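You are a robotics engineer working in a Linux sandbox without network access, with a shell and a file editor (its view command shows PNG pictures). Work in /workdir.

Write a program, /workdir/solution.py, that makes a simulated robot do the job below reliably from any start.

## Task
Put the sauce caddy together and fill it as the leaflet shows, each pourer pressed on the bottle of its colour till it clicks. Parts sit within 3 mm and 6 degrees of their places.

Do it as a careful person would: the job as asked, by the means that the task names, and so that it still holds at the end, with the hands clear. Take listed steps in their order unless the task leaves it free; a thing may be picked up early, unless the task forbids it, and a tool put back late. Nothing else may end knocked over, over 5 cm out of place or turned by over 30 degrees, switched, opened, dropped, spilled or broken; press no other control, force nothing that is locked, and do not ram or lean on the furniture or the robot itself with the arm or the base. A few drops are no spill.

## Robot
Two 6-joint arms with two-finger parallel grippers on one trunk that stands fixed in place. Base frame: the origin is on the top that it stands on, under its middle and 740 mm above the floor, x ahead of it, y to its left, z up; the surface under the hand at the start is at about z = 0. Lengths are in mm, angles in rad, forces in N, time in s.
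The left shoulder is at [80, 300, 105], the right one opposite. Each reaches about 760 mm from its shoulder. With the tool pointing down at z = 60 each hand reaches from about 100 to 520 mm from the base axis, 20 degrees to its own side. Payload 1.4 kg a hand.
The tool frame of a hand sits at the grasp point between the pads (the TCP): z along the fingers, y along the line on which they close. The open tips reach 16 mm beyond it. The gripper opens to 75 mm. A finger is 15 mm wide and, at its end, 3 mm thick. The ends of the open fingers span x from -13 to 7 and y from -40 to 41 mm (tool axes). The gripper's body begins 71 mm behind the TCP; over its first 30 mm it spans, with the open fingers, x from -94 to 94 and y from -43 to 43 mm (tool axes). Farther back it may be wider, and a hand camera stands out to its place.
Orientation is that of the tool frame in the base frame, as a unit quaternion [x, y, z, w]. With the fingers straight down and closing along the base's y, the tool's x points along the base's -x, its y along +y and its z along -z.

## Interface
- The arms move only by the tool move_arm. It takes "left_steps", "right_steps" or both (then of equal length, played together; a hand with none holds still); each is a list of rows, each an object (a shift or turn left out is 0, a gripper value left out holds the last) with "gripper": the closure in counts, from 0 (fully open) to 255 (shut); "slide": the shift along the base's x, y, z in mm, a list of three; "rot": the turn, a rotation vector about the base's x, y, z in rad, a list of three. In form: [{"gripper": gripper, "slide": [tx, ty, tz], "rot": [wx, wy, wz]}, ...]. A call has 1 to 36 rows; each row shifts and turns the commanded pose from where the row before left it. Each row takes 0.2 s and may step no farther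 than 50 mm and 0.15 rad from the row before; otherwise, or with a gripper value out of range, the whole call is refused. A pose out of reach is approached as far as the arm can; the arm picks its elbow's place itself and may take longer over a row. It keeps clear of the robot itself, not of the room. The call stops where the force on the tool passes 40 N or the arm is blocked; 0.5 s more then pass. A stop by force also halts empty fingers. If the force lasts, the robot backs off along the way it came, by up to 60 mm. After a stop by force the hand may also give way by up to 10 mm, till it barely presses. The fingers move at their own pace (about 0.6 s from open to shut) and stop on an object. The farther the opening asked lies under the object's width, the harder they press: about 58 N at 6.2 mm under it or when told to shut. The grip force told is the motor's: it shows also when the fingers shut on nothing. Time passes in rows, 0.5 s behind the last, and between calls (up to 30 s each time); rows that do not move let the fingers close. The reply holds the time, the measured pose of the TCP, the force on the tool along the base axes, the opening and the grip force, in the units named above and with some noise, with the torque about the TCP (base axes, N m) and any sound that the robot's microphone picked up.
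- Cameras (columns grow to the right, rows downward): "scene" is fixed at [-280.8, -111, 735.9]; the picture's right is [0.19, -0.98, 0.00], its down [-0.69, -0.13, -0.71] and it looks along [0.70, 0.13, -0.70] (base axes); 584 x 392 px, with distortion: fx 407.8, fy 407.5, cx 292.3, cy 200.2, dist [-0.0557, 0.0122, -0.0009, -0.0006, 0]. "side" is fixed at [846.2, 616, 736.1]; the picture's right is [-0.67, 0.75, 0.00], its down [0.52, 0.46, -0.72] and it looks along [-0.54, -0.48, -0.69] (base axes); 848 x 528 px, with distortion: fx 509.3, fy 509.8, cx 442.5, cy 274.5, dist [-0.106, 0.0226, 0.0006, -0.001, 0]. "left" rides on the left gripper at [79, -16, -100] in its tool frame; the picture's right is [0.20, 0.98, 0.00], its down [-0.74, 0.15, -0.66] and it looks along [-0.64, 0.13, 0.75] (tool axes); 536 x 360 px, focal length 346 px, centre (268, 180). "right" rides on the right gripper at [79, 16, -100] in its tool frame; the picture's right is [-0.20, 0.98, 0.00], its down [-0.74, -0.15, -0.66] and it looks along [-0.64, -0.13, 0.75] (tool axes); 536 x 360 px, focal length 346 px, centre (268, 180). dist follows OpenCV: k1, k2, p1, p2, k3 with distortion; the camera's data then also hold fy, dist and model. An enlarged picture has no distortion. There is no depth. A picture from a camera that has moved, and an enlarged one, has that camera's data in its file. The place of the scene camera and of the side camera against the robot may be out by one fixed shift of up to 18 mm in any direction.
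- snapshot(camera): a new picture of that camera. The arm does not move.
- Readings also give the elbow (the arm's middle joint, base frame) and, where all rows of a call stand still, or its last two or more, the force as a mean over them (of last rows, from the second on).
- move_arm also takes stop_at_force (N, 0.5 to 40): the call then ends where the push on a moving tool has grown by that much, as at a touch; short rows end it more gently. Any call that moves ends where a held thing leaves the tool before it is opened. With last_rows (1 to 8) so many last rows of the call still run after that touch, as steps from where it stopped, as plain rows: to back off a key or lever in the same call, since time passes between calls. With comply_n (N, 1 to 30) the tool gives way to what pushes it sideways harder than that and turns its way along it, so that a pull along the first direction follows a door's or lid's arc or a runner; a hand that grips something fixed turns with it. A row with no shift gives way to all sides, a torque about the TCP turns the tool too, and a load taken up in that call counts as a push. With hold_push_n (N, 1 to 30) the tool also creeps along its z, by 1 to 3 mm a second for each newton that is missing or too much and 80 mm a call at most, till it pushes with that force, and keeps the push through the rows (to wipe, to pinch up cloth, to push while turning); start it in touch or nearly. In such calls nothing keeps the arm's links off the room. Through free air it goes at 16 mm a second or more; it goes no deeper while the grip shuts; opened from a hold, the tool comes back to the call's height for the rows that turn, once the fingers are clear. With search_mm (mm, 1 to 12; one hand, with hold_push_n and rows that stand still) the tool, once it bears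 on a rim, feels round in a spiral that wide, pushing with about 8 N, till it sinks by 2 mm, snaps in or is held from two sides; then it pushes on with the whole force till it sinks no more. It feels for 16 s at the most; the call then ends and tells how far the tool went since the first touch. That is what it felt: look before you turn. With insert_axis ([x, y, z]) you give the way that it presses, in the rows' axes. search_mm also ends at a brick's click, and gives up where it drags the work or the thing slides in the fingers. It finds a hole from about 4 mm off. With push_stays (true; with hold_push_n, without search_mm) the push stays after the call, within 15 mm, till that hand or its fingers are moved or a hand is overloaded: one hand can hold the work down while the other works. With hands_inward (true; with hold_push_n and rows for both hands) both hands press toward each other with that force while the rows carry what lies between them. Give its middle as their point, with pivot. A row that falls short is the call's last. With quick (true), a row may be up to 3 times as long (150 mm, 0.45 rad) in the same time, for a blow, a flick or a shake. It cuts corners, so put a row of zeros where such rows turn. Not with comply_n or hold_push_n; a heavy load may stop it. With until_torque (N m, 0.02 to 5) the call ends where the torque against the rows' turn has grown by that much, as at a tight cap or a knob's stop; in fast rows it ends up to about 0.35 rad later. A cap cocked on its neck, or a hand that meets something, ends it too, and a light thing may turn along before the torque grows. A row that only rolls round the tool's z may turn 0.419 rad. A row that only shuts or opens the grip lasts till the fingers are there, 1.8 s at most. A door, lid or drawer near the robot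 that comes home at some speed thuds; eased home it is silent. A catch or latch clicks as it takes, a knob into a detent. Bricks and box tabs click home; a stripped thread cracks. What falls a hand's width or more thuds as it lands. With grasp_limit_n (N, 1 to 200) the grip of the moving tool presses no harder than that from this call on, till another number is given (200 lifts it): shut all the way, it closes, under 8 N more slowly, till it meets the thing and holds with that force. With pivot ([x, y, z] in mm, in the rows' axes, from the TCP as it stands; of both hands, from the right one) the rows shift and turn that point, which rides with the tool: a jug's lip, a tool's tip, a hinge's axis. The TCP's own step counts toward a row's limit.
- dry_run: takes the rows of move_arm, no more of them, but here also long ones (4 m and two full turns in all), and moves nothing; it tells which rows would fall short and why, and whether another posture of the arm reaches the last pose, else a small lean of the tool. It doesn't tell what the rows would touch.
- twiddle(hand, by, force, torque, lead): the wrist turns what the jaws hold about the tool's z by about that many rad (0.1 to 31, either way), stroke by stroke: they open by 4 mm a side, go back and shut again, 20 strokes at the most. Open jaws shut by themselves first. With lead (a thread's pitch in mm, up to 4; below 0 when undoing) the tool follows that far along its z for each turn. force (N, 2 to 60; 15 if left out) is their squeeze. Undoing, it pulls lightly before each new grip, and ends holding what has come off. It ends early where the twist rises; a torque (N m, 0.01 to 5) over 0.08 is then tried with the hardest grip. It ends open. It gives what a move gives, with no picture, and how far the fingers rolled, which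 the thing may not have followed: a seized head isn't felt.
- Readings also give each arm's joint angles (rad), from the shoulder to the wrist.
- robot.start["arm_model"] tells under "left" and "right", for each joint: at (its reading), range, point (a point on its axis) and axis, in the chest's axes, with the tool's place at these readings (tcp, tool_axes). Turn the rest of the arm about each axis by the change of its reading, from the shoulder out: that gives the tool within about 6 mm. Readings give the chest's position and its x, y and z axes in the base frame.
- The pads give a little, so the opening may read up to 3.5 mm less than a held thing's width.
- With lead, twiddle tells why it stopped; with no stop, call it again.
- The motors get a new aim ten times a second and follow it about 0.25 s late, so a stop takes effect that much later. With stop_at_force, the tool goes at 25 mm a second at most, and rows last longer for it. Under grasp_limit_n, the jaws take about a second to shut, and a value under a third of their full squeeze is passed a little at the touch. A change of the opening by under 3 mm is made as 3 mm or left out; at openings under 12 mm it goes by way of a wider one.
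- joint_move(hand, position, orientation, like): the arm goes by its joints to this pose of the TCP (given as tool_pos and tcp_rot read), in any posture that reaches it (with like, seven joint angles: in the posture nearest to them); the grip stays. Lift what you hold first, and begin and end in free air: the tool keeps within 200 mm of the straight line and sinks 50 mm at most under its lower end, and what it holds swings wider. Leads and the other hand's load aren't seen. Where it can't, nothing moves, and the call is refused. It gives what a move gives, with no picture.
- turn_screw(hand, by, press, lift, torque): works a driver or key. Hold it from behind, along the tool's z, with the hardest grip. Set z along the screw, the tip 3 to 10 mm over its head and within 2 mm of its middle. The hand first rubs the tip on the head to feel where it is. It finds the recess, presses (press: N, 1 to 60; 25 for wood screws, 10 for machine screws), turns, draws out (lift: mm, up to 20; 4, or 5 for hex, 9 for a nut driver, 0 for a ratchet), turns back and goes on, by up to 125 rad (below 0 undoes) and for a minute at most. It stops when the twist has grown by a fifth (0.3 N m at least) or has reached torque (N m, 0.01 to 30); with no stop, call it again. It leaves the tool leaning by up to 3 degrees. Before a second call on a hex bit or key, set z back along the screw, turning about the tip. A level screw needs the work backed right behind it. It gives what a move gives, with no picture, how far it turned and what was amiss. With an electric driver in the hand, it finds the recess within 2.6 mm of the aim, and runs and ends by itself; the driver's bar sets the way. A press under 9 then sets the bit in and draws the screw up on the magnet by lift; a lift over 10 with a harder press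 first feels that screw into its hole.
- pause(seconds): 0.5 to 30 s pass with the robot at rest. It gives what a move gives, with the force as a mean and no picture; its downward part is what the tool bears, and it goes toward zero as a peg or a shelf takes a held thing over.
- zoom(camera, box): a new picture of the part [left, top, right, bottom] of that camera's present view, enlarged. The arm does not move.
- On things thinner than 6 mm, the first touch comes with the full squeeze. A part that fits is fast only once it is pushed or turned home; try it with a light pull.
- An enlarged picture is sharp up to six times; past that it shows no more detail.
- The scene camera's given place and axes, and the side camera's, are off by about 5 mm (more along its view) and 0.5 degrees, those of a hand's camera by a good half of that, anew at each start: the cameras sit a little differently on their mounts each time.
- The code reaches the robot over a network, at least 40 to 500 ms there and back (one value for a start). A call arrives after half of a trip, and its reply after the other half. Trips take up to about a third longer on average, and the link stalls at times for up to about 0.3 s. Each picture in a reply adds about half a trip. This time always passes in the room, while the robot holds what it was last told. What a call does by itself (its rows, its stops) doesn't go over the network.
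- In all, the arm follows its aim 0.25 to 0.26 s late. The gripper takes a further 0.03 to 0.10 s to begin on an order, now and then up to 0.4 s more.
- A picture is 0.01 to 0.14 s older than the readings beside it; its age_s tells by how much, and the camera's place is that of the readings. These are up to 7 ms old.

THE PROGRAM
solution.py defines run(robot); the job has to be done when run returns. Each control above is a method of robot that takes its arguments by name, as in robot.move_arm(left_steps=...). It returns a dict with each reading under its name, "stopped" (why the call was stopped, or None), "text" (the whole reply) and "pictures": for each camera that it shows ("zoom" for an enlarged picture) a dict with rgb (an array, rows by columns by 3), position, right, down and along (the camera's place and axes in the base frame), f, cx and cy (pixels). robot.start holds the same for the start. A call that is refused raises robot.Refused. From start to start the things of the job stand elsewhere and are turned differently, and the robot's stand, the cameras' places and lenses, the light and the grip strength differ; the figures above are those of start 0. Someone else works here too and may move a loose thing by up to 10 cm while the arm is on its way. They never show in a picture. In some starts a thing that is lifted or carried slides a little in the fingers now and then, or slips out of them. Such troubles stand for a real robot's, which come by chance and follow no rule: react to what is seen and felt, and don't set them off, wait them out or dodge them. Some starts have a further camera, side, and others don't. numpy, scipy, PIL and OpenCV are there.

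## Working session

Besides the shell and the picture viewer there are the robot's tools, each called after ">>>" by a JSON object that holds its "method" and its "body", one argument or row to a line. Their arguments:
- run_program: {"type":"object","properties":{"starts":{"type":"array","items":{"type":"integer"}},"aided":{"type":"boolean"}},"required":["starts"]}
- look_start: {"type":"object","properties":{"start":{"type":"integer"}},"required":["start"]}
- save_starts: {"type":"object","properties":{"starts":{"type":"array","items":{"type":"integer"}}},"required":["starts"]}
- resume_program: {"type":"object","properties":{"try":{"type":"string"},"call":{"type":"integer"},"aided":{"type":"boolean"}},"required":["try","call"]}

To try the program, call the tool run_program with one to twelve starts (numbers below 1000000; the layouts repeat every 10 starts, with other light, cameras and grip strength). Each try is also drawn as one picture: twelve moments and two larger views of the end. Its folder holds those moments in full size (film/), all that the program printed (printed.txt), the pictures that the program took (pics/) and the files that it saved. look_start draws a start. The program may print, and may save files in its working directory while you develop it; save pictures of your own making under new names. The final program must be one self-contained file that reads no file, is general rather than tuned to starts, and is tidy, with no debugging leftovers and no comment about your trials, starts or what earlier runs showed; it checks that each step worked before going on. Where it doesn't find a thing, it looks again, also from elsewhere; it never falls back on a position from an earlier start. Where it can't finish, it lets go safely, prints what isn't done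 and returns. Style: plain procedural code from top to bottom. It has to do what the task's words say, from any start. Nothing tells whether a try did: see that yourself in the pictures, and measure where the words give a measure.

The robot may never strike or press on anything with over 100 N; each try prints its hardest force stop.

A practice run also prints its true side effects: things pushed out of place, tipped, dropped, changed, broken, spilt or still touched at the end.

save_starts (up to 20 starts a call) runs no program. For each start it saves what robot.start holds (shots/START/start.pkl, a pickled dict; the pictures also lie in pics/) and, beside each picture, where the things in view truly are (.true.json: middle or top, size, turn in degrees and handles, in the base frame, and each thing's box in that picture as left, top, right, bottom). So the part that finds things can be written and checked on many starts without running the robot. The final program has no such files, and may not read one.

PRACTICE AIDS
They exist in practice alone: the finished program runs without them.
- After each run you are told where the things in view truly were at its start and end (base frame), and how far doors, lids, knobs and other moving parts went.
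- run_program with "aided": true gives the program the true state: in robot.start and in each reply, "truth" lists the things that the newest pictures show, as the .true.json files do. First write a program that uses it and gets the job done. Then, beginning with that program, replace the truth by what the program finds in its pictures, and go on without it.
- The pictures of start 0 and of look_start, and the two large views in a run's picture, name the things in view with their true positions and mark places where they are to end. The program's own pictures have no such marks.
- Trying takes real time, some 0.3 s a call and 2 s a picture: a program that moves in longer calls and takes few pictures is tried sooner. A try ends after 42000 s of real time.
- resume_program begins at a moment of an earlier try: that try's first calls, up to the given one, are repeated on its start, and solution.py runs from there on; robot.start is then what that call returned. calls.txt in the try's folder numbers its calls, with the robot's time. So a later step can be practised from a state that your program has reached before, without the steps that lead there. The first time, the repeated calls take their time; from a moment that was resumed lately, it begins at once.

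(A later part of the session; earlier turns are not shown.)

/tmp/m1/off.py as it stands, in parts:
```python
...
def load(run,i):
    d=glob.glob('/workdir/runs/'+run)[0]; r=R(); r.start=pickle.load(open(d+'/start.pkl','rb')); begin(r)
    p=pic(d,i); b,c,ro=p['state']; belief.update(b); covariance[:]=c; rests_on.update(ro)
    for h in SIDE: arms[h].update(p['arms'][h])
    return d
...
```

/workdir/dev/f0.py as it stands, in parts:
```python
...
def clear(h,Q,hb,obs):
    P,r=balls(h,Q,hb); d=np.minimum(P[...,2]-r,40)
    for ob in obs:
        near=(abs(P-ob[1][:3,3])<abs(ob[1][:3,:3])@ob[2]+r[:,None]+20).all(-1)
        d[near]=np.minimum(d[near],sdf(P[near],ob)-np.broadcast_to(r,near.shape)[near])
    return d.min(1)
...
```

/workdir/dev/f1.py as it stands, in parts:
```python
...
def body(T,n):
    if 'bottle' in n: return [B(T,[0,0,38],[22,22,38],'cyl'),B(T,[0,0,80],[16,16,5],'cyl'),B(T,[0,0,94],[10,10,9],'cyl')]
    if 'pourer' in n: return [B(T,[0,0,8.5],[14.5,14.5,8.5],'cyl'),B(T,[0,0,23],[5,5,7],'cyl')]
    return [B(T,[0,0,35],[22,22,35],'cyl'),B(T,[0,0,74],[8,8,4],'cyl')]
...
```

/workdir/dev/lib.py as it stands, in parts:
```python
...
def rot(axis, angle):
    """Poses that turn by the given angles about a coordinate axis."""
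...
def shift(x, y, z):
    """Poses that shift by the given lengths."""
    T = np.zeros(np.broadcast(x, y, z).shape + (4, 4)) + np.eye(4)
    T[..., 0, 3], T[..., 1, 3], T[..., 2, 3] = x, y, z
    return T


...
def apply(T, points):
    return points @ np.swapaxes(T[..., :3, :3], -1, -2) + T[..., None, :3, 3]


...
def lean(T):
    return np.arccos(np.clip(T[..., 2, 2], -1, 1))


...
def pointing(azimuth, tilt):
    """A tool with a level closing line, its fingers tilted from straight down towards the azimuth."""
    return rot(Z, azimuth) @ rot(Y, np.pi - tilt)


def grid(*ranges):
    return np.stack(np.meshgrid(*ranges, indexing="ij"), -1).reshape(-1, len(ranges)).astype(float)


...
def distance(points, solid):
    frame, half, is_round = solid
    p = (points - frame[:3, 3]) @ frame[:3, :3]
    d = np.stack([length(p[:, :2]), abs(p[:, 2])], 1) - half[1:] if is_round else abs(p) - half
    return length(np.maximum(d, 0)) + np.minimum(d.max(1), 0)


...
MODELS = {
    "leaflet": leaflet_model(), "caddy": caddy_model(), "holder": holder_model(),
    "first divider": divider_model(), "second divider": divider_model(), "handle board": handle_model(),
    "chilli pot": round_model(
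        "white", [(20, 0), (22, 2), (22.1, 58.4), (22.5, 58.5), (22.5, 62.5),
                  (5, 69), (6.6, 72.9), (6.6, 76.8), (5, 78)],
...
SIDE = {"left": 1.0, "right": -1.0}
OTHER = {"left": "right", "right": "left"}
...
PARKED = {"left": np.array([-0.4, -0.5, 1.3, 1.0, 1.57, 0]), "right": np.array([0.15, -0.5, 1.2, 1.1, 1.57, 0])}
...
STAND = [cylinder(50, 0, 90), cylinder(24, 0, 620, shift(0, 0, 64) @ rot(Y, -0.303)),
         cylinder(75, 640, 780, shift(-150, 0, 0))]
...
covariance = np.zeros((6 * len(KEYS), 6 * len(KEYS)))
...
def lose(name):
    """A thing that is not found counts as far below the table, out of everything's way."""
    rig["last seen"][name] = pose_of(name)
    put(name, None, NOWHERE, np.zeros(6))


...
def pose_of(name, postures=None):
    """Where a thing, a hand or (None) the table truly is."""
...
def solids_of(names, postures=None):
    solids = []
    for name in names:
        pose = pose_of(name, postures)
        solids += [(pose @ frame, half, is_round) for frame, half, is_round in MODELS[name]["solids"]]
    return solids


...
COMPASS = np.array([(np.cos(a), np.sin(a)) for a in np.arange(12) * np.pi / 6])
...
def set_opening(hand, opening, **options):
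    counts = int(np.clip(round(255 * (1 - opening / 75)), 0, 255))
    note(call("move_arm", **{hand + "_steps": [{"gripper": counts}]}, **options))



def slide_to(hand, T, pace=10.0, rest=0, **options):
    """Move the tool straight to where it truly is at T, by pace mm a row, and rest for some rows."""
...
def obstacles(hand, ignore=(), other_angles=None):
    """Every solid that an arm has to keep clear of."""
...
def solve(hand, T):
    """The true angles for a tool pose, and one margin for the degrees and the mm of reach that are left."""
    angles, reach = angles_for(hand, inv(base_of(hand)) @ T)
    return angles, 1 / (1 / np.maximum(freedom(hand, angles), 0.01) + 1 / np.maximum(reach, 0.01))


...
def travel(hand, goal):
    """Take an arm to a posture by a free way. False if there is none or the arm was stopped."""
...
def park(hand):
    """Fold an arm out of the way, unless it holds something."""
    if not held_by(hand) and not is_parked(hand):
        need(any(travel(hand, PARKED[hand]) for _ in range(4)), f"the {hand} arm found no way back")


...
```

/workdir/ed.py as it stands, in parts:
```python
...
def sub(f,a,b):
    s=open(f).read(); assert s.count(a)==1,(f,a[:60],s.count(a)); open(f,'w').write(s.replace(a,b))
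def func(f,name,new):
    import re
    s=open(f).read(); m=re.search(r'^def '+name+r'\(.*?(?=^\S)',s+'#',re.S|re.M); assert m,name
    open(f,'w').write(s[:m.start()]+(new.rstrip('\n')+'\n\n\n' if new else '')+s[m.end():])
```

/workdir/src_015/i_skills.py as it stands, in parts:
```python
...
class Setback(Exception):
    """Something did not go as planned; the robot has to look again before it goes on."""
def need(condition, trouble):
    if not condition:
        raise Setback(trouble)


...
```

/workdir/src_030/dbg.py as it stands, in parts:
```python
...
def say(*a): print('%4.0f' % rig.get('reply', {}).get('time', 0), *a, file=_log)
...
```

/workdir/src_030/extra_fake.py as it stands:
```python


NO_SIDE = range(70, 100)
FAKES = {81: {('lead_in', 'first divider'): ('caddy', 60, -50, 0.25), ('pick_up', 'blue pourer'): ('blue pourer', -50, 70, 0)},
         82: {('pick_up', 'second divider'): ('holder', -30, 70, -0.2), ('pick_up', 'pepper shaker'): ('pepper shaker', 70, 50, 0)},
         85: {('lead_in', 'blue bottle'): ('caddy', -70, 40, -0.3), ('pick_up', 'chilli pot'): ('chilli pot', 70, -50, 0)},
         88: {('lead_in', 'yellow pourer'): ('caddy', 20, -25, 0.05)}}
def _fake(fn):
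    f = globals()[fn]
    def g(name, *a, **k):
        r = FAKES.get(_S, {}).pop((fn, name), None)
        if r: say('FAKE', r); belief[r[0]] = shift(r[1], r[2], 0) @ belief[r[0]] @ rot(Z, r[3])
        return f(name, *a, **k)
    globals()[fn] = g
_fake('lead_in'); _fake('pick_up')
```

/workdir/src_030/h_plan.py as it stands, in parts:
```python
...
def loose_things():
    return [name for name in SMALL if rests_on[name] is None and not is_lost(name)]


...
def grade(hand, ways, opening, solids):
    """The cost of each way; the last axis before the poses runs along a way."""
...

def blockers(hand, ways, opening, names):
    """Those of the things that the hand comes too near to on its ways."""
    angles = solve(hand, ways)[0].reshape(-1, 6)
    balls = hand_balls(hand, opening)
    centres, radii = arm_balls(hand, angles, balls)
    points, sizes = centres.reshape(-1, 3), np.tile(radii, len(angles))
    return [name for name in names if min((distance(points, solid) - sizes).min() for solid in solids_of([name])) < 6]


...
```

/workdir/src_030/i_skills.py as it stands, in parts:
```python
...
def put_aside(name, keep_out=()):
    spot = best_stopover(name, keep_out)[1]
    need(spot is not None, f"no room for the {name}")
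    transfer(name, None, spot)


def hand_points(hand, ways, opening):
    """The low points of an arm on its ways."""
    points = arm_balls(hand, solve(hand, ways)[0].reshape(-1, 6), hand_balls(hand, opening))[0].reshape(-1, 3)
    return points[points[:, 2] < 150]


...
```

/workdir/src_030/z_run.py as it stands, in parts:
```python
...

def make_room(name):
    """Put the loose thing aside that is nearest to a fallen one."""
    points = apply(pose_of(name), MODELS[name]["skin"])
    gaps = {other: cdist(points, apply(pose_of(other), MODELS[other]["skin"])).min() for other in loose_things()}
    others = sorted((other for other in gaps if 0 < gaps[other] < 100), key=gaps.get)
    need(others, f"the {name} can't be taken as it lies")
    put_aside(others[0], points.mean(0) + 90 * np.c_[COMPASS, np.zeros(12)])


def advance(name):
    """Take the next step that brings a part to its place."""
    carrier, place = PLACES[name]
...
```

```bash
cd /workdir; grep -hE "RESTS|FAILED|SKIP" runs/027_*/dbg.txt | sed -E "s/'name': '[a-z ]*', //; s/'size.*'yaw'/yaw/; s/, 'box.*//" | cut -c1-170; cat src/b_things.py | sed -n '/^def revolved/,$p' | head -150; grep -n "SPARE_TO" src/a_head.py src/b_things.py src/c_arms.py | head
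```

```text
 258 RESTS second divider {'centre': [473.0, 388.0, 15.0], yaw: 172.0, 'tilt': 70, 'foot_top_z': [0.0, 31.0]}
 329 FAILED second divider the second divider can't be set down as it is held
 394 SKIP second divider {'centre': [307.0, 63.0, 3.0], 'yaw': 175.0, 'tilt': 90}
 477 RESTS red bottle {'centre': [205.0, 106.0, 22.0], yaw: 69.0, 'tilt': 90, 'foot_top_z': [-5.0, 49.0]}
 463 RESTS handle board {'centre': [368.0, -92.0, 81.0], yaw: -135.0, 'tilt': 0, 'foot_top_z': [6.0, 156.0]}
1253 RESTS pepper shaker {'centre': [471.0, -192.0, 22.0], yaw: -72.0, 'tilt': 90, 'foot_top_z': [-4.0, 48.0]}
 413 RESTS yellow bottle {'centre': [303.0, 368.0, 22.0], yaw: 174.0, 'tilt': 90, 'foot_top_z': [-4.0, 48.0]}
 835 RESTS chilli pot {'centre': [385.0, -55.0, 22.0], yaw: 72.0, 'tilt': 89, 'foot_top_z': [-4.0, 49.0]}
 757 RESTS blue pourer {'centre': [505.0, -177.0, 15.0], yaw: -45.0, 'tilt': 0, 'foot_top_z': [0.0, 30.0]}
1231 RESTS toothpick pot {'centre': [115.0, 24.0, 22.0], yaw: 145.0, 'tilt': 90, 'foot_top_z': [-6.0, 50.0]}
 299 RESTS first divider {'centre': [548.0, 68.0, 6.0], yaw: -74.0, 'tilt': 86, 'foot_top_z': [0.0, 12.0]}
 677 FAILED first divider the fingers missed the first divider
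 694 SKIP first divider {'centre': [226.0, 23.0, 20.0], 'yaw': -118.0, 'tilt': 0}
1021 RESTS red pourer {'centre': [285.0, -180.0, 15.0], yaw: -114.0, 'tilt': 0, 'foot_top_z': [0.0, 30.0]}
 506 RESTS blue bottle {'centre': [321.0, -147.0, 22.0], yaw: 126.0, 'tilt': 90, 'foot_top_z': [-2.0, 46.0]}
1209 RESTS chilli pot {'centre': [317.0, -33.0, 22.0], yaw: -147.0, 'tilt': 89, 'foot_top_z': [-5.0, 50.0]}
1255 FAILED chilli pot the chilli pot is out of reach
1255 SKIP chilli pot {'centre': [317.0, -33.0, 22.0], 'yaw': -147.0, 'tilt': 89}
 853 RESTS yellow pourer {'centre': [497.0, 43.0, 12.0], yaw: 122.0, 'tilt': 128, 'foot_top_z': [-12.0, 36.0]}
1142 RESTS pepper shaker {'centre': [361.0, 656.0, 22.0], yaw: 88.0, 'tilt': 90, 'foot_top_z': [-9.0, 53.0]}
1764 FAILED pepper shaker the pepper shaker is out of reach
1764 SKIP pepper shaker {'centre': [10673.0, 9498.0, -60772.0], 'yaw': 57.0, 'tilt': 144}
```

```bash
cd /workdir; grep -n "^def \|^[A-Z_, ]* = " src/a_head.py src/b_things.py src/c_arms.py src/f_motion.py | sed 's/^src\///' | cut -c1-150; grep -n "def slide_to" -A22 src/f_motion.py; grep -n "def obstacles" -A14 src/f_motion.py; grep -n "def shell" -A12 src/b_things.py; grep -n "def round_thing\|def turned(" -A30 src/b_things.py | head -60
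```

```text
a_head.py:19:X, Y, Z = 0, 1, 2
a_head.py:22:def rot(axis, angle):
a_head.py:24:    T = np.zeros(np.shape(angle) + (4, 4))
a_head.py:33:def shift(x, y, z):
a_head.py:35:    T = np.zeros(np.broadcast(x, y, z).shape + (4, 4)) + np.eye(4)
a_head.py:40:def inv(T):
a_head.py:44:def length(v):
a_head.py:48:def apply(T, points):
a_head.py:52:def from_step(step):
a_head.py:54:    T = shift(step[..., 0], step[..., 1], step[..., 2])
a_head.py:59:def to_step(T):
a_head.py:63:def between(A, B):
a_head.py:70:def stepped(T, step):
a_head.py:77:def glide(A, B, count):
a_head.py:82:def heading(T):
a_head.py:86:def lean(T):
a_head.py:90:def upright(T, z=0.0):
a_head.py:94:def pointing(azimuth, tilt):
a_head.py:99:def grid(*ranges):
a_head.py:103:def sigmas(mm, degrees):
a_head.py:107:def box(low, high, frame=np.eye(4)):
a_head.py:113:def cylinder(radius, bottom, top, frame=np.eye(4)):
a_head.py:117:def distance(points, solid):
a_head.py:124:def shadowed(points, eye, solid):
b_things.py:4:HUES = {"red": (1.0, -0.08), "blue": (-0.38, 0.47), "yellow": (0.26, -1.12), "green": (-0.44, -0.34),
b_things.py:6:ELEVATIONS = np.linspace(-1.4, 1.4, 11)
b_things.py:9:def along(lines, spacing):
b_things.py:19:def prism(corners, front, back):
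b_things.py:27:def rectangle(half, bottom, top):
b_things.py:31:def mirrored(corners):
b_things.py:35:def angular_model(colour, lines, solids, skin, grasps, grip, turns):
b_things.py:40:def round_model(colour, profile, rims, tiers, grip, grasp_height=64, painted=np.inf):
b_things.py:57:def board_model(outlines, solids, skin, places, across):
b_things.py:71:def caddy_model():
b_things.py:85:def holder_model():
b_things.py:96:def divider_model():
b_things.py:104:def handle_model():
b_things.py:116:def leaflet_model():
b_things.py:131:SAUCES = ("red", "blue", "yellow")
b_things.py:132:BOARDS = ["first divider", "second divider", "handle board"]
b_things.py:133:BOTTLES = [colour + " bottle" for colour in SAUCES]
b_things.py:134:POURERS = [colour + " pourer" for colour in SAUCES]
b_things.py:135:POTS = ["chilli pot", "pepper shaker", "toothpick pot"]
b_things.py:136:MODELS = {
b_things.py:160:IN_HOLDER = dict(zip(BOARDS, shift(0, (-60, 0, 60), 5)))
b_things.py:161:SLOTS = shift((-29.5, 29.5), 0, 6) @ rot(Z, np.pi / 2)
b_things.py:162:PLACES = {"first divider": ("caddy", SLOTS[0]), "second divider": ("caddy", SLOTS[1]),
b_things.py:169:def outline(name, eye):
b_things.py:193:def contours(name):
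b_things.py:200:def shell(name):
b_things.py:208:def turned_over(name):
b_things.py:214:def width_at(name, grasp):
c_arms.py:3:SIDE = {"left": 1.0, "right": -1.0}
c_arms.py:4:OTHER = {"left": "right", "right": "left"}
c_arms.py:5:LOWEST = np.array([-2.583, -1.536, 0.035, -1.536, 0.035, -2.059])
c_arms.py:6:HIGHEST = np.array([3.019, 2.059, 3.054, 1.536, 3.107, 2.059])
c_arms.py:7:UPPER_ARM, FOREARM, WRIST, TOOL = shift(0, 0, 264), shift(-60, 0, 245), shift(0, 0, 74.1), shift(44.2, 0, 166.1)
c_arms.py:8:PARKED = {"left": np.array([-0.4, -0.5, 1.3, 1.0, 1.57, 0]), "right": np.array([0.15, -0.5, 1.2, 1.1, 1.57, 0])}
c_arms.py:11:LINK_BALLS = [np.array([[0, 0, z, 44] for z in (60, 110, 160, 210)] + [[0, 0, 264, 60]], float),
c_arms.py:15:STAND = [cylinder(50, 0, 90), cylinder(24, 0, 620, shift(0, 0, 64) @ rot(Y, -0.303)),
c_arms.py:17:FEET = []
c_arms.py:23:def hand_balls(hand, opening):
c_arms.py:36:def link_poses(hand, q):
c_arms.py:45:def tool_at(hand, q):
c_arms.py:49:def angles_for(hand, T):
c_arms.py:54:    M = rot(Z, -bearing) @ T
c_arms.py:66:def joint_loads(hand, q):
f_motion.py:3:SPARE_TO_TAKE, SPARE_TO_LET_GO = 22, 8  # how much wider than a thing the fingers open
f_motion.py:6:def note_angles(hand, q):
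f_motion.py:12:def note(reply):
f_motion.py:24:def send(hand, poses, **options):
f_motion.py:48:def shun(hand):
f_motion.py:53:def trim(hand, share):
f_motion.py:59:def set_opening(hand, opening, **options):
f_motion.py:65:def slide_to(hand, T, pace=10.0, rest=0, **options):
f_motion.py:74:def settle(hand, T, tolerance, points=None, tries=5):
f_motion.py:85:def obstacles(hand, ignore=(), other_angles=None):
f_motion.py:95:def tool_cover(hand):
f_motion.py:102:def room(hand, angles, tool_balls, solids, enough=45.0):
f_motion.py:124:def freedom(hand, angles):
f_motion.py:130:def solve(hand, T):
f_motion.py:136:def landmarks(hand, angles):
f_motion.py:142:def waypoints(hand, start, goal, width, grips):
f_motion.py:163:def way_out(hand, angles, gaps_at, gap):
f_motion.py:184:def plan_path(hand, goal, gap):
f_motion.py:239:def travel(hand, goal):
f_motion.py:263:def is_parked(hand):
f_motion.py:267:def park(hand):
f_motion.py:273:def view_of(hand, points, near, far, gap, earlier=()):
65:def slide_to(hand, T, pace=10.0, rest=0, **options):
66-    """Move the tool straight to where it truly is at T, by pace mm a row, and rest for some rows."""
67-    arm = arms[hand]
68-    goal = tool_at(hand, reading_for(hand, angles_for(hand, inv(base_of(hand)) @ T)[0]))
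69-    step = between(arm["aim"], goal)
70-    count = int(max(length(step[:3]), 250 * length(step[3:])) / pace) + 1
71-    return send(hand, [*glide(arm["aim"], goal, count + 1)[1:]] + rest * [goal], **options)
72-
73-
74-def settle(hand, T, tolerance, points=None, tries=5):
75-    """Trim the command until the given points of the tool frame are within tolerance of where T puts them."""
76-    points = np.zeros((1, 3)) if points is None else points
77-    for attempt in range(tries + 1):
78-        off = length((apply(pose_of(hand), points) - apply(T, points)) * (1, 1, 0.6)).max()
79-        if off < tolerance or attempt == tries:
80-            return off
81-        trim(hand, min(0.6, 1.5 / off))
82-        slide_to(hand, T)
83-
84-
85-def obstacles(hand, ignore=(), other_angles=None):
86-    """Every solid that an arm has to keep clear of."""
87-    other = OTHER[hand]
85:def obstacles(hand, ignore=(), other_angles=None):
86-    """Every solid that an arm has to keep clear of."""
87-    other = OTHER[hand]
88-    bulk = np.array([[-44, 0, -95, 66], [-22, 0, -35, 62], [80, 0, -108, 40]], float)
89-    centres, radii = arm_balls(other, true_angles(other, arms[other]) if other_angles is None else other_angles, bulk)
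90-    solids = [cylinder(r, -r, r, shift(*centre)) for centre, r in zip(centres, radii)]
91-    names = [name for name in rests_on if name not in ignore and name not in carried_by(hand)]
92-    return solids + STAND + FEET + rig["unknown"] + solids_of(names)
93-
94-
95-def tool_cover(hand):
96-    """The balls that cover a hand and what it carries."""
97-    back = inv(pose_of(hand))
98-    loads = [apply(back @ pose_of(name), MODELS[name]["skin"]) for name in carried_by(hand)]
99-    return np.vstack([hand_balls(hand, arms[hand]["opening"])] + [np.c_[load, np.ones(len(load))] for load in loads])
200:def shell(name):
201-    """Points spread just under the coloured surface of a thing."""
202-    model = MODELS[name]
203-    points = grid(*[np.arange(low + 1.5, high, 3) for low, high in zip(model["paint"].min(0), model["paint"].max(0))])
204-    depth = -np.min([distance(points, solid) for solid in model["solids"]], 0)
205-    return chance.permutation(points[(depth > 1) & (depth < 5)])[:80]
206-
207-
208-def turned_over(name):
209-    """The other way up in which a pot looks much the same."""
210-    height = max(pose[2, 3] + half[2] for pose, half, _ in MODELS[name]["solids"] if half[0] > 15)
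211-    return shift(0, 0, height) @ rot(X, np.pi)
212-
```

```bash
cd /workdir; sed -n 40,56p src/b_things.py; sed -n 136,159p src/b_things.py; sed -n 94,98p src/a_head.py; sed -n 17,35p src/c_arms.py; sed -n 102,123p src/f_motion.py; cat ed.py
```

```text
def round_model(colour, profile, rims, tiers, grip, grasp_height=64, painted=np.inf):
    """A thing that is round about z: its profile (radius, z), and which corners of that show as rims.

    By its grasps it can be set in its place, with the fingertips above the caddy's rim;
    its holds are for picking it up however it lies.
    """
    angle, (radius, _, shoulder) = np.arange(8) * np.pi / 4, tiers[0]
    skin = np.vstack([np.c_[r * np.cos(angle), r * np.sin(angle), np.full(8, z)]
                      for r, bottom, top in tiers for z in np.linspace(bottom, top, int((top - bottom) / 20) + 2)])
    grasps = shift(0, 0, grasp_height) @ pointing(0, np.radians(np.arange(-40, 61, 10)))
    height, tilt = grid(np.arange(8, shoulder - 7, 15), range(-165, 181, 15)).T
    holds = shift(0, 0, height) @ pointing(0, np.radians(tilt)) @ shift(0, 0, radius - 25)
    return dict(colour=colour, profile=np.array(profile, float), rims=rims, solids=[cylinder(*tier) for tier in tiers],
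                skin=skin, paint=skin[skin[:, 2] < painted], grasps=grasps, grip=grip, holds=holds,
                turns=rot(Z, np.arange(36) * np.pi / 18))


MODELS = {
    "leaflet": leaflet_model(), "caddy": caddy_model(), "holder": holder_model(),
    "first divider": divider_model(), "second divider": divider_model(), "handle board": handle_model(),
    "chilli pot": round_model(
        "white", [(20, 0), (22, 2), (22.1, 58.4), (22.5, 58.5), (22.5, 62.5),
                  (5, 69), (6.6, 72.9), (6.6, 76.8), (5, 78)],
        [1, 4, 7], [(22, 0, 62.5), (13, 62, 66), (6, 66, 78)], 44),
    "pepper shaker": round_model(
        "black", [(20, 0), (21.9, 1.8), (21.9, 66.5), (21.2, 67), (21.2, 72.5), (20.2, 74.3), (17, 76.5), (8, 78.5)],
        [1, 2], [(22, 0, 66), (21, 65, 73), (17, 73, 76.5)], 44, painted=60),
    "toothpick pot": round_model(
        "green", [(20, 0), (22, 1.8), (21.8, 60.2), (21.6, 60.3), (21.5, 68.7), (19.5, 70.5), (2.75, 70.5)],
        [1, 2, 6], [(21.7, 0, 68), (20, 68, 70)], 44, painted=60),
}
for sauce in SAUCES:
    MODELS[sauce + " bottle"] = round_model(
        sauce, [(20, 0), (21.9, 2), (21.9, 66.7), (9.9, 88.8), (10, 102.5), (8.5, 104.2), (6.75, 104.2)],
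        [1, 4, 6], [(22, 0, 67), (18, 67, 74), (14, 74, 81), (10, 81, 102.5)], 44)
    MODELS[sauce + " pourer"] = round_model(
        sauce, [(14, 0), (14.5, 0.3), (14.55, 15.8), (13, 16.9), (5.9, 16.9), (3.5, 30.2), (2, 30.2)],
        [1, 2, 6], [(14.5, 0, 16), (3.7, 16, 30)], 29, grasp_height=19)

# Where the boards stand in their holder, and where the leaflet puts each part: (on what, pose).
# The caddy's label is on its -y side.
def pointing(azimuth, tilt):
    """A tool with a level closing line, its fingers tilted from straight down towards the azimuth."""
    return rot(Z, azimuth) @ rot(Y, np.pi - tilt)


FEET = []
for mounting in shift(65, (300, -300), 0):
    STAND += [box((-43, -102, 0), (33, 102, 20), mounting), cylinder(50, 0, 140, mounting)]
    FEET += [box((-43, -105, 0), (33, 105, 50), mounting), cylinder(60, 0, 120, mounting)]


def hand_balls(hand, opening):
    """Balls that cover the fingers, the gripper's body and its camera, in the tool frame."""
    balls = []
    for z in (14, 8, 1, -7, -16, -26, -37, -49, -61):
        r = np.interp(-z, (-16, 0, 20, 40, 60), (1.6, 3, 5.5, 9, 13))
        heel = np.interp(-z, (-16, 0, 20, 40, 55, 62), (-6, -20, -37, -57, -80, -97)) + r
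        for x in np.linspace(7 - r, heel, int((7 - r - heel) / max(9, 1.6 * r)) + 2):
            balls += [[x, s * (opening / 2 + r), z, r] for s in (-1, 1)]
    balls += [[x, y, -83, 13] for x in (-84, -64, -44, -24, -6) for y in (-33, -11, 11, 33)]
    balls += [[-44, 0, -108, 31], [-44, 0, -132, 31], [-80, 0, -102, 16], [86, -18 * SIDE[hand], -108, 19]]
    return np.array(balls + [[x, -0.2 * SIDE[hand] * x, -108, 8] for x in (-5, 10, 25, 40, 55, 68)])


def room(hand, angles, tool_balls, solids, enough=45.0):
    """For each posture, the least gap between the arm and the table, the solids or itself."""
    centres, radii = arm_balls(hand, angles, tool_balls)
    upper, links = len(LINK_BALLS[0]), sum(map(len, LINK_BALLS))
    own = length(centres[:, :upper, None] - centres[:, None, links::3]) - radii[:upper, None] - radii[links::3]
    points, sizes = centres[:, upper - 2:].reshape(-1, 3), np.tile(radii[upper - 2:], len(angles))
    gaps = points[:, 2] - sizes
    gaps = np.minimum(gaps + 6 * ((gaps > 2) & (sizes < 3.5)), enough)  # fingertips may come close to the table
    low, high = points.min(0), points.max(0)
    for solid in solids:
        middle, extent = solid[0][:3, 3], abs(solid[0][:3, :3]) @ solid[1] + enough
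        if (middle - extent < high + 46).all() and (middle + extent > low - 46).all():
            near = np.flatnonzero(points[:, 2] - sizes < middle[2] + extent[2])
            near = near[(abs(points[near, :2] - middle[:2]) < extent[:2] + sizes[near, None]).all(1)]
            gaps[near] = np.minimum(gaps[near], distance(points[near], solid) - sizes[near])
    gaps = np.minimum(gaps.reshape(len(angles), -1).min(1), own.min((1, 2)))
    if arms[hand]["stopped at"]:
        closeness = np.exp(-(cdist(landmarks(hand, angles), arms[hand]["stopped at"]) / 50) ** 2).sum(1)
        gaps = np.minimum(gaps, 2.8 / (closeness + 1e-3))
    return gaps


import os
os.chdir('/workdir/src')
def sub(f,a,b):
    s=open(f).read(); assert s.count(a)==1,(f,a[:60],s.count(a)); open(f,'w').write(s.replace(a,b))
def func(f,name,new):
    import re
    s=open(f).read(); m=re.search(r'^def '+name+r'\(.*?(?=^\S)',s+'#',re.S|re.M); assert m,name
    open(f,'w').write(s[:m.start()]+(new.rstrip('\n')+'\n\n\n' if new else '')+s[m.end():])
```

```bash
cd /workdir; cp -r src src_031; cat > e_tmp.py <<'EOF'
from ed import *
sub('h_plan.py','def blockers(hand, ways, opening, names):','''def best_roll(name):
    """The cheapest way for shut fingertips to roll a lying thing towards free room: cost, hand, and its way."""
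    body, (radius, *_), _ = solids_of([name])[0]
    solids = STAND + solids_of([other for other in rests_on if other != name])
    crests = shift(*body[:3, 3]) @ rot(Z, np.arctan2(body[1, 2], body[0, 2]) + np.array((1, -1)) * np.pi / 2)
    ahead = apply(crests, np.array([[30.0, 0, 0]]))[:, 0]
    crest = crests[np.min([distance(ahead, solid) for solid in solids], 0).argmax()] @ shift(0, 0, radius)
    azimuth, tilt, slant = np.radians(grid((-90, 90), (-25, 0, 25, 45), (0, 20, 35))).T
    tools = rot(Y, slant) @ pointing(azimuth, tilt) @ shift(0, 0, -16)
    ways = crest @ shift(radius * np.array((-0.4, 1.6, -0.4, 1.6)), 0, (0, 0, 45, 45)) @ tools[:, None]
    costs = {hand: grade(hand, ways, 0, obstacles(hand, [name], PARKED[OTHER[hand]])) for hand in SIDE}
    hand = min(SIDE, key=lambda hand: costs[hand].min())
    return costs[hand].min(), hand, ways[costs[hand].argmin()]


def blockers(hand, ways, opening, names):''')
sub('i_skills.py','def hand_points(hand, ways, opening):','''def roll_clear(name):
    """Roll a thing away from what it lies against, under the shut fingertips. It has to be looked for afterwards."""
    cost, hand, (start, end, over_start, over_end) = best_roll(name)
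    need(cost < np.inf, f"the {name} can't be taken as it lies")
    say('plan roll', name, hand, 'cost %.1f' % cost, start[:3, 3], end[:3, 3])
    park(OTHER[hand])
    set_opening(hand, 0)
    need(travel(hand, solve(hand, over_start)[0]), f"no way to the {name}")
    slide_to(hand, shift(0, 0, -6) @ start, 3, stop_at_force=4)
    slide_to(hand, shift(0, 0, (pose_of(hand) - start)[2, 3] - 1.5) @ end, 3, stop_at_force=15)
    slide_to(hand, over_end, 5)
    set_opening(hand, 75)
    lose(name)
    raise Setback(f"the {name} lies too near something else")


def hand_points(hand, ways, opening):''')
func('z_run.py','make_room','''def make_room(name):
    """Put the loose thing aside that is nearest to a fallen one; if there is none, roll the fallen one clear."""
    points = apply(pose_of(name), MODELS[name]["skin"])
    gaps = {other: cdist(points, apply(pose_of(other), MODELS[other]["skin"])).min() for other in loose_things()}
    others = sorted((other for other in gaps if 0 < gaps[other] < 100), key=gaps.get)
    need(others or name in gaps, f"the {name} can't be taken as it lies")
    if others:
        put_aside(others[0], points.mean(0) + 90 * np.c_[COMPASS, np.zeros(12)])
    else:
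        roll_clear(name)
''')
EOF
python3 e_tmp.py; sed -i "s/('pick_up', /('take_hold', /g; s/_fake('pick_up')/_fake('take_hold')/" src/extra_fake.py; ./build.sh dbg; awk '$1>=1200 && $1<=1260' runs/027_start25/dbg.txt | sed 's/  */ /g' | grep -E "RESTS|obs.*chilli|guess|FAILED|recover|truth" | tail -8 | cut -c1-150; cd dev; python3 - <<'EOF'
from off import *
import glob
d='/workdir/runs/027_start25'
for f in sorted(glob.glob(d+'/p[0-9]*.pkl')):
    p=pickle.load(open(f,'rb')); b,c,ro=p['state']
    if ro.get('chilli pot',0) is None and lean(b['chilli pot'])>1: print(p['id'],p['call'],p['camera'],b['chilli pot'][:3,3],c.shape,covariance.shape); last=p['id']
EOF
```

```text
1255 obs 428 side chilli pot OK sup 0.75 d2 1 n 190 step [-0.8 -2.9 -1.4 0. -0. 0. ] sig [1.1 4.1 1.8]
1255 obs 429 side chilli pot OK sup 0.73 d2 1 n 190 step [-0.8 -2.8 -1.2 -0. -0.1 0. ] sig [1.1 4.1 1.8]
1255 obs 430 side chilli pot OK sup 0.73 d2 2 n 190 step [-1.3 -4.5 -1.8 0. 0.3 0. ] sig [1.9 4.1 2.3]
1255 obs 431 side chilli pot OK sup 0.74 d2 2 n 190 step [-1. -4. -1.8 0. -0.1 0. ] sig [1.2 4.1 1.8]
1255 obs 428 side chilli pot OK sup 0.75 d2 2 n 190 step [-0.8 -3. -1.4 0. -0.1 0. ] sig [1.1 4.1 1.8]
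1255 obs 429 side chilli pot OK sup 0.73 d2 2 n 190 step [-0.8 -2.8 -1.3 0. -0.1 0. ] sig [1.1 4.1 1.8]
1255 < recover None cpu 2.6
1255 FAILED chilli pot the chilli pot is out of reach
296 1016 scene [328.85 -56.47  19.45] (180, 180) (180, 180)
297 1017 scene [328.85 -56.47  19.45] (180, 180) (180, 180)
298 1018 scene [328.85 -56.47  19.45] (180, 180) (180, 180)
299 1019 scene [328.85 -56.47  19.45] (180, 180) (180, 180)
300 1020 scene [328.85 -56.47  19.45] (180, 180) (180, 180)
301 1021 scene [328.85 -56.47  19.45] (180, 180) (180, 180)
302 1022 side [328.85 -56.47  19.45] (180, 180) (180, 180)
303 1023 side [328.85 -56.47  19.45] (180, 180) (180, 180)
304 1024 side [328.85 -56.47  19.45] (180, 180) (180, 180)
305 1025 side [328.85 -56.47  19.45] (180, 180) (180, 180)
306 1026 side [328.85 -56.47  19.45] (180, 180) (180, 180)
307 1027 side [328.85 -56.47  19.45] (180, 180) (180, 180)
308 1028 left [328.85 -56.47  19.45] (180, 180) (180, 180)
309 1029 right [328.85 -56.47  19.45] (180, 180) (180, 180)
310 1030 scene [329.17 -56.66  18.9 ] (180, 180) (180, 180)
311 1031 scene [329.17 -56.66  18.9 ] (180, 180) (180, 180)
312 1032 scene [329.17 -56.66  18.9 ] (180, 180) (180, 180)
313 1033 scene [329.17 -56.66  18.9 ] (180, 180) (180, 180)
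314 1034 scene [329.17 -56.66  18.9 ] (180, 180) (180, 180)
315 1035 scene [329.17 -56.66  18.9 ] (180, 180) (180, 180)
316 1036 side [329.17 -56.66  18.9 ] (180, 180) (180, 180)
317 1037 side [329.17 -56.66  18.9 ] (180, 180) (180, 180)
318 1038 side [329.17 -56.66  18.9 ] (180, 180) (180, 180)
319 1039 side [329.17 -56.66  18.9 ] (180, 180) (180, 180)
320 1040 side [329.17 -56.66  18.9 ] (180, 180) (180, 180)
321 1041 side [329.17 -56.66  18.9 ] (180, 180) (180, 180)
322 1042 left [329.17 -56.66  18.9 ] (180, 180) (180, 180)
323 1043 right [329.17 -56.66  18.9 ] (180, 180) (180, 180)
324 1044 scene [329.36 -56.81  18.41] (180, 180) (180, 180)
325 1045 scene [329.36 -56.81  18.41] (180, 180) (180, 180)
326 1046 scene [329.36 -56.81  18.41] (180, 180) (180, 180)
327 1047 scene [329.36 -56.81  18.41] (180, 180) (180, 180)
328 1048 scene [329.36 -56.81  18.41] (180, 180) (180, 180)
329 1049 scene [329.36 -56.81  18.41] (180, 180) (180, 180)
330 1050 side [329.36 -56.81  18.41] (180, 180) (180, 180)
331 1051 side [329.36 -56.81  18.41] (180, 180) (180, 180)
332 1052 side [329.36 -56.81  18.41] (180, 180) (180, 180)
333 1053 side [329.36 -56.81  18.41] (180, 180) (180, 180)
334 1054 side [329.36 -56.81  18.41] (180, 180) (180, 180)
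335 1055 side [329.36 -56.81  18.41] (180, 180) (180, 180)
336 1056 left [329.36 -56.81  18.41] (180, 180) (180, 180)
337 1057 right [329.36 -56.81  18.41] (180, 180) (180, 180)
338 1058 scene [329.51 -56.97  17.97] (180, 180) (180, 180)
339 1059 scene [329.51 -56.97  17.97] (180, 180) (180, 180)
340 1060 scene [329.51 -56.97  17.97] (180, 180) (180, 180)
341 1061 scene [329.51 -56.97  17.97] (180, 180) (180, 180)
342 1062 scene [329.51 -56.97  17.97] (180, 180) (180, 180)
343 1063 scene [329.51 -56.97  17.97] (180, 180) (180, 180)
344 1064 side [329.51 -56.97  17.97] (180, 180) (180, 180)
345 1065 side [329.51 -56.97  17.97] (180, 180) (180, 180)
346 1066 side [329.51 -56.97  17.97] (180, 180) (180, 180)
347 1067 side [329.51 -56.97  17.97] (180, 180) (180, 180)
348 1068 side [329.51 -56.97  17.97] (180, 180) (180, 180)
349 1069 side [329.51 -56.97  17.97] (180, 180) (180, 180)
350 1070 left [329.51 -56.97  17.97] (180, 180) (180, 180)
351 1071 right [329.51 -56.97  17.97] (180, 180) (180, 180)
352 1072 scene [329.62 -57.13  17.57] (180, 180) (180, 180)
353 1073 scene [329.62 -57.13  17.57] (180, 180) (180, 180)
354 1074 scene [329.62 -57.13  17.57] (180, 180) (180, 180)
355 1075 scene [329.62 -57.13  17.57] (180, 180) (180, 180)
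356 1076 scene [329.62 -57.13  17.57] (180, 180) (180, 180)
357 1077 scene [329.62 -57.13  17.57] (180, 180) (180, 180)
358 1078 side [329.62 -57.13  17.57] (180, 180) (180, 180)
359 1079 side [329.62 -57.13  17.57] (180, 180) (180, 180)
360 1080 side [329.62 -57.13  17.57] (180, 180) (180, 180)
361 1081 side [329.62 -57.13  17.57] (180, 180) (180, 180)
362 1082 side [329.62 -57.13  17.57] (180, 180) (180, 180)
363 1083 side [329.62 -57.13  17.57] (180, 180) (180, 180)
364 1084 left [329.62 -57.13  17.57] (180, 180) (180, 180)
365 1085 right [329.62 -57.13  17.57] (180, 180) (180, 180)
366 1086 scene [329.73 -57.26  17.21] (180, 180) (180, 180)
367 1087 scene [329.73 -57.26  17.21] (180, 180) (180, 180)
368 1088 scene [329.73 -57.26  17.21] (180, 180) (180, 180)
369 1089 scene [329.73 -57.26  17.21] (180, 180) (180, 180)
370 1090 scene [329.73 -57.26  17.21] (180, 180) (180, 180)
371 1091 scene [329.73 -57.26  17.21] (180, 180) (180, 180)
372 1092 side [329.73 -57.26  17.21] (180, 180) (180, 180)
373 1093 side [329.73 -57.26  17.21] (180, 180) (180, 180)
374 1094 side [329.73 -57.26  17.21] (180, 180) (180, 180)
375 1095 side [329.73 -57.26  17.21] (180, 180) (180, 180)
376 1096 side [329.73 -57.26  17.21] (180, 180) (180, 180)
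377 1097 side [329.73 -57.26  17.21] (180, 180) (180, 180)
378 1098 left [329.73 -57.26  17.21] (180, 180) (180, 180)
379 1099 right [329.73 -57.26  17.21] (180, 180) (180, 180)
380 1100 scene [329.84 -57.39  16.87] (180, 180) (180, 180)
381 1101 scene [329.84 -57.39  16.87] (180, 180) (180, 180)
382 1102 scene [329.84 -57.39  16.87] (180, 180) (180, 180)
383 1103 scene [329.84 -57.39  16.87] (180, 180) (180, 180)
384 1104 scene [329.84 -57.39  16.87] (180, 180) (180, 180)
385 1105 scene [329.84 -57.39  16.87] (180, 180) (180, 180)
386 1106 side [329.84 -57.39  16.87] (180, 180) (180, 180)
387 1107 side [329.84 -57.39  16.87] (180, 180) (180, 180)
388 1108 side [329.84 -57.39  16.87] (180, 180) (180, 180)
389 1109 side [329.84 -57.39  16.87] (180, 180) (180, 180)
390 1110 side [329.84 -57.39  16.87] (180, 180) (180, 180)
391 1111 side [329.84 -57.39  16.87] (180, 180) (180, 180)
392 1112 left [329.84 -57.39  16.87] (180, 180) (180, 180)
393 1113 right [329.84 -57.39  16.87] (180, 180) (180, 180)
394 1114 scene [329.88 -57.52  16.6 ] (180, 180) (180, 180)
395 1115 scene [329.88 -57.52  16.6 ] (180, 180) (180, 180)
396 1116 scene [329.88 -57.52  16.6 ] (180, 180) (180, 180)
397 1117 scene [329.88 -57.52  16.6 ] (180, 180) (180, 180)
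398 1118 scene [329.88 -57.52  16.6 ] (180, 180) (180, 180)
399 1119 scene [329.88 -57.52  16.6 ] (180, 180) (180, 180)
400 1120 side [329.88 -57.52  16.6 ] (180, 180) (180, 180)
401 1121 side [329.88 -57.52  16.6 ] (180, 180) (180, 180)
402 1122 side [329.88 -57.52  16.6 ] (180, 180) (180, 180)
403 1123 side [329.88 -57.52  16.6 ] (180, 180) (180, 180)
404 1124 side [329.88 -57.52  16.6 ] (180, 180) (180, 180)
405 1125 side [329.88 -57.52  16.6 ] (180, 180) (180, 180)
406 1126 left [329.88 -57.52  16.6 ] (180, 180) (180, 180)
407 1127 right [329.88 -57.52  16.6 ] (180, 180) (180, 180)
408 1128 scene [329.96 -57.63  16.33] (180, 180) (180, 180)
409 1129 scene [329.96 -57.63  16.33] (180, 180) (180, 180)
410 1130 scene [329.96 -57.63  16.33] (180, 180) (180, 180)
411 1131 scene [329.96 -57.63  16.33] (180, 180) (180, 180)
412 1132 scene [329.96 -57.63  16.33] (180, 180) (180, 180)
413 1133 scene [329.96 -57.63  16.33] (180, 180) (180, 180)
414 1134 side [329.96 -57.63  16.33] (180, 180) (180, 180)
415 1135 side [329.96 -57.63  16.33] (180, 180) (180, 180)
416 1136 side [329.96 -57.63  16.33] (180, 180) (180, 180)
417 1137 side [329.96 -57.63  16.33] (180, 180) (180, 180)
418 1138 side [329.96 -57.63  16.33] (180, 180) (180, 180)
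419 1139 side [329.96 -57.63  16.33] (180, 180) (180, 180)
420 1140 left [329.96 -57.63  16.33] (180, 180) (180, 180)
421 1141 right [329.96 -57.63  16.33] (180, 180) (180, 180)
422 1142 scene [330.02 -57.72  16.07] (180, 180) (180, 180)
423 1143 scene [330.02 -57.72  16.07] (180, 180) (180, 180)
424 1144 scene [330.02 -57.72  16.07] (180, 180) (180, 180)
425 1145 scene [330.02 -57.72  16.07] (180, 180) (180, 180)
426 1146 scene [330.02 -57.72  16.07] (180, 180) (180, 180)
427 1147 scene [330.02 -57.72  16.07] (180, 180) (180, 180)
428 1148 side [330.02 -57.72  16.07] (180, 180) (180, 180)
429 1149 side [330.02 -57.72  16.07] (180, 180) (180, 180)
430 1150 side [330.02 -57.72  16.07] (180, 180) (180, 180)
431 1151 side [330.02 -57.72  16.07] (180, 180) (180, 180)
432 1152 side [330.02 -57.72  16.07] (180, 180) (180, 180)
433 1153 side [330.02 -57.72  16.07] (180, 180) (180, 180)
434 1154 left [330.02 -57.72  16.07] (180, 180) (180, 180)
435 1155 right [330.02 -57.72  16.07] (180, 180) (180, 180)
```

```bash
cd /workdir; md5sum solution.py solution_031.py; ls src; diff -r src src_031 | head -150; wc -l solution_031.py
```

```text
201bb85186a5ab6dd0284dc45f013f28  solution.py
a6841ae79c35bf5bcd092856b812c4d9  solution_031.py
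a_head.py
b_things.py
c_arms.py
d_belief.py
dbg.py
e_vision.py
extra_body.py
extra_drop.py
extra_fake.py
extra_models.py
extra_peck.py
extra_probe.py
extra_servo.py
extra_spill.py
f_motion.py
g_survey.py
h_plan.py
i_skills.py
z_run.py
diff -r src/extra_fake.py src_031/extra_fake.py
4,6c4,6
< FAKES = {81: {('lead_in', 'first divider'): ('caddy', 60, -50, 0.25), ('take_hold', 'blue pourer'): ('blue pourer', -50, 70, 0)},
<          82: {('take_hold', 'second divider'): ('holder', -30, 70, -0.2), ('take_hold', 'pepper shaker'): ('pepper shaker', 70, 50, 0)},
<          85: {('lead_in', 'blue bottle'): ('caddy', -70, 40, -0.3), ('take_hold', 'chilli pot'): ('chilli pot', 70, -50, 0)},
---
> FAKES = {81: {('lead_in', 'first divider'): ('caddy', 60, -50, 0.25), ('pick_up', 'blue pourer'): ('blue pourer', -50, 70, 0)},
>          82: {('pick_up', 'second divider'): ('holder', -30, 70, -0.2), ('pick_up', 'pepper shaker'): ('pepper shaker', 70, 50, 0)},
>          85: {('lead_in', 'blue bottle'): ('caddy', -70, 40, -0.3), ('pick_up', 'chilli pot'): ('chilli pot', 70, -50, 0)},
15c15
< _fake('lead_in'); _fake('take_hold')
---
> _fake('lead_in'); _fake('pick_up')
diff -r src/h_plan.py src_031/h_plan.py
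168,182d167
< def best_roll(name):
<     """The cheapest way for shut fingertips to roll a lying thing towards free room: cost, hand, and its way."""
<     body, (radius, *_), _ = solids_of([name])[0]
<     solids = STAND + solids_of([other for other in rests_on if other != name])
<     crests = shift(*body[:3, 3]) @ rot(Z, np.arctan2(body[1, 2], body[0, 2]) + np.array((1, -1)) * np.pi / 2)
<     ahead = apply(crests, np.array([[30.0, 0, 0]]))[:, 0]
<     crest = crests[np.min([distance(ahead, solid) for solid in solids], 0).argmax()] @ shift(0, 0, radius)
<     azimuth, tilt, slant = np.radians(grid((-90, 90), (-25, 0, 25, 45), (0, 20, 35))).T
<     tools = rot(Y, slant) @ pointing(azimuth, tilt) @ shift(0, 0, -16)
<     ways = crest @ shift(radius * np.array((-0.4, 1.6, -0.4, 1.6)), 0, (0, 0, 45, 45)) @ tools[:, None]
<     costs = {hand: grade(hand, ways, 0, obstacles(hand, [name], PARKED[OTHER[hand]])) for hand in SIDE}
<     hand = min(SIDE, key=lambda hand: costs[hand].min())
<     return costs[hand].min(), hand, ways[costs[hand].argmin()]
< 
< 
diff -r src/i_skills.py src_031/i_skills.py
279,294d278
< def roll_clear(name):
<     """Roll a thing away from what it lies against, under the shut fingertips. It has to be looked for afterwards."""
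<     cost, hand, (start, end, over_start, over_end) = best_roll(name)
<     need(cost < np.inf, f"the {name} can't be taken as it lies")
<     say('plan roll', name, hand, 'cost %.1f' % cost, start[:3, 3], end[:3, 3])
<     park(OTHER[hand])
<     set_opening(hand, 0)
<     need(travel(hand, solve(hand, over_start)[0]), f"no way to the {name}")
<     slide_to(hand, shift(0, 0, -6) @ start, 3, stop_at_force=4)
<     slide_to(hand, shift(0, 0, (pose_of(hand) - start)[2, 3] - 1.5) @ end, 3, stop_at_force=15)
<     slide_to(hand, over_end, 5)
<     set_opening(hand, 75)
<     lose(name)
<     raise Setback(f"the {name} lies too near something else")
< 
< 
diff -r src/z_run.py src_031/z_run.py
14c14
<     """Put the loose thing aside that is nearest to a fallen one; if there is none, roll the fallen one clear."""
---
>     """Put the loose thing aside that is nearest to a fallen one."""
18,22c18,19
<     need(others or name in gaps, f"the {name} can't be taken as it lies")
<     if others:
<         put_aside(others[0], points.mean(0) + 90 * np.c_[COMPASS, np.zeros(12)])
<     else:
<         roll_clear(name)
---
>     need(others, f"the {name} can't be taken as it lies")
>     put_aside(others[0], points.mean(0) + 90 * np.c_[COMPASS, np.zeros(12)])
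2490 solution_031.py
```

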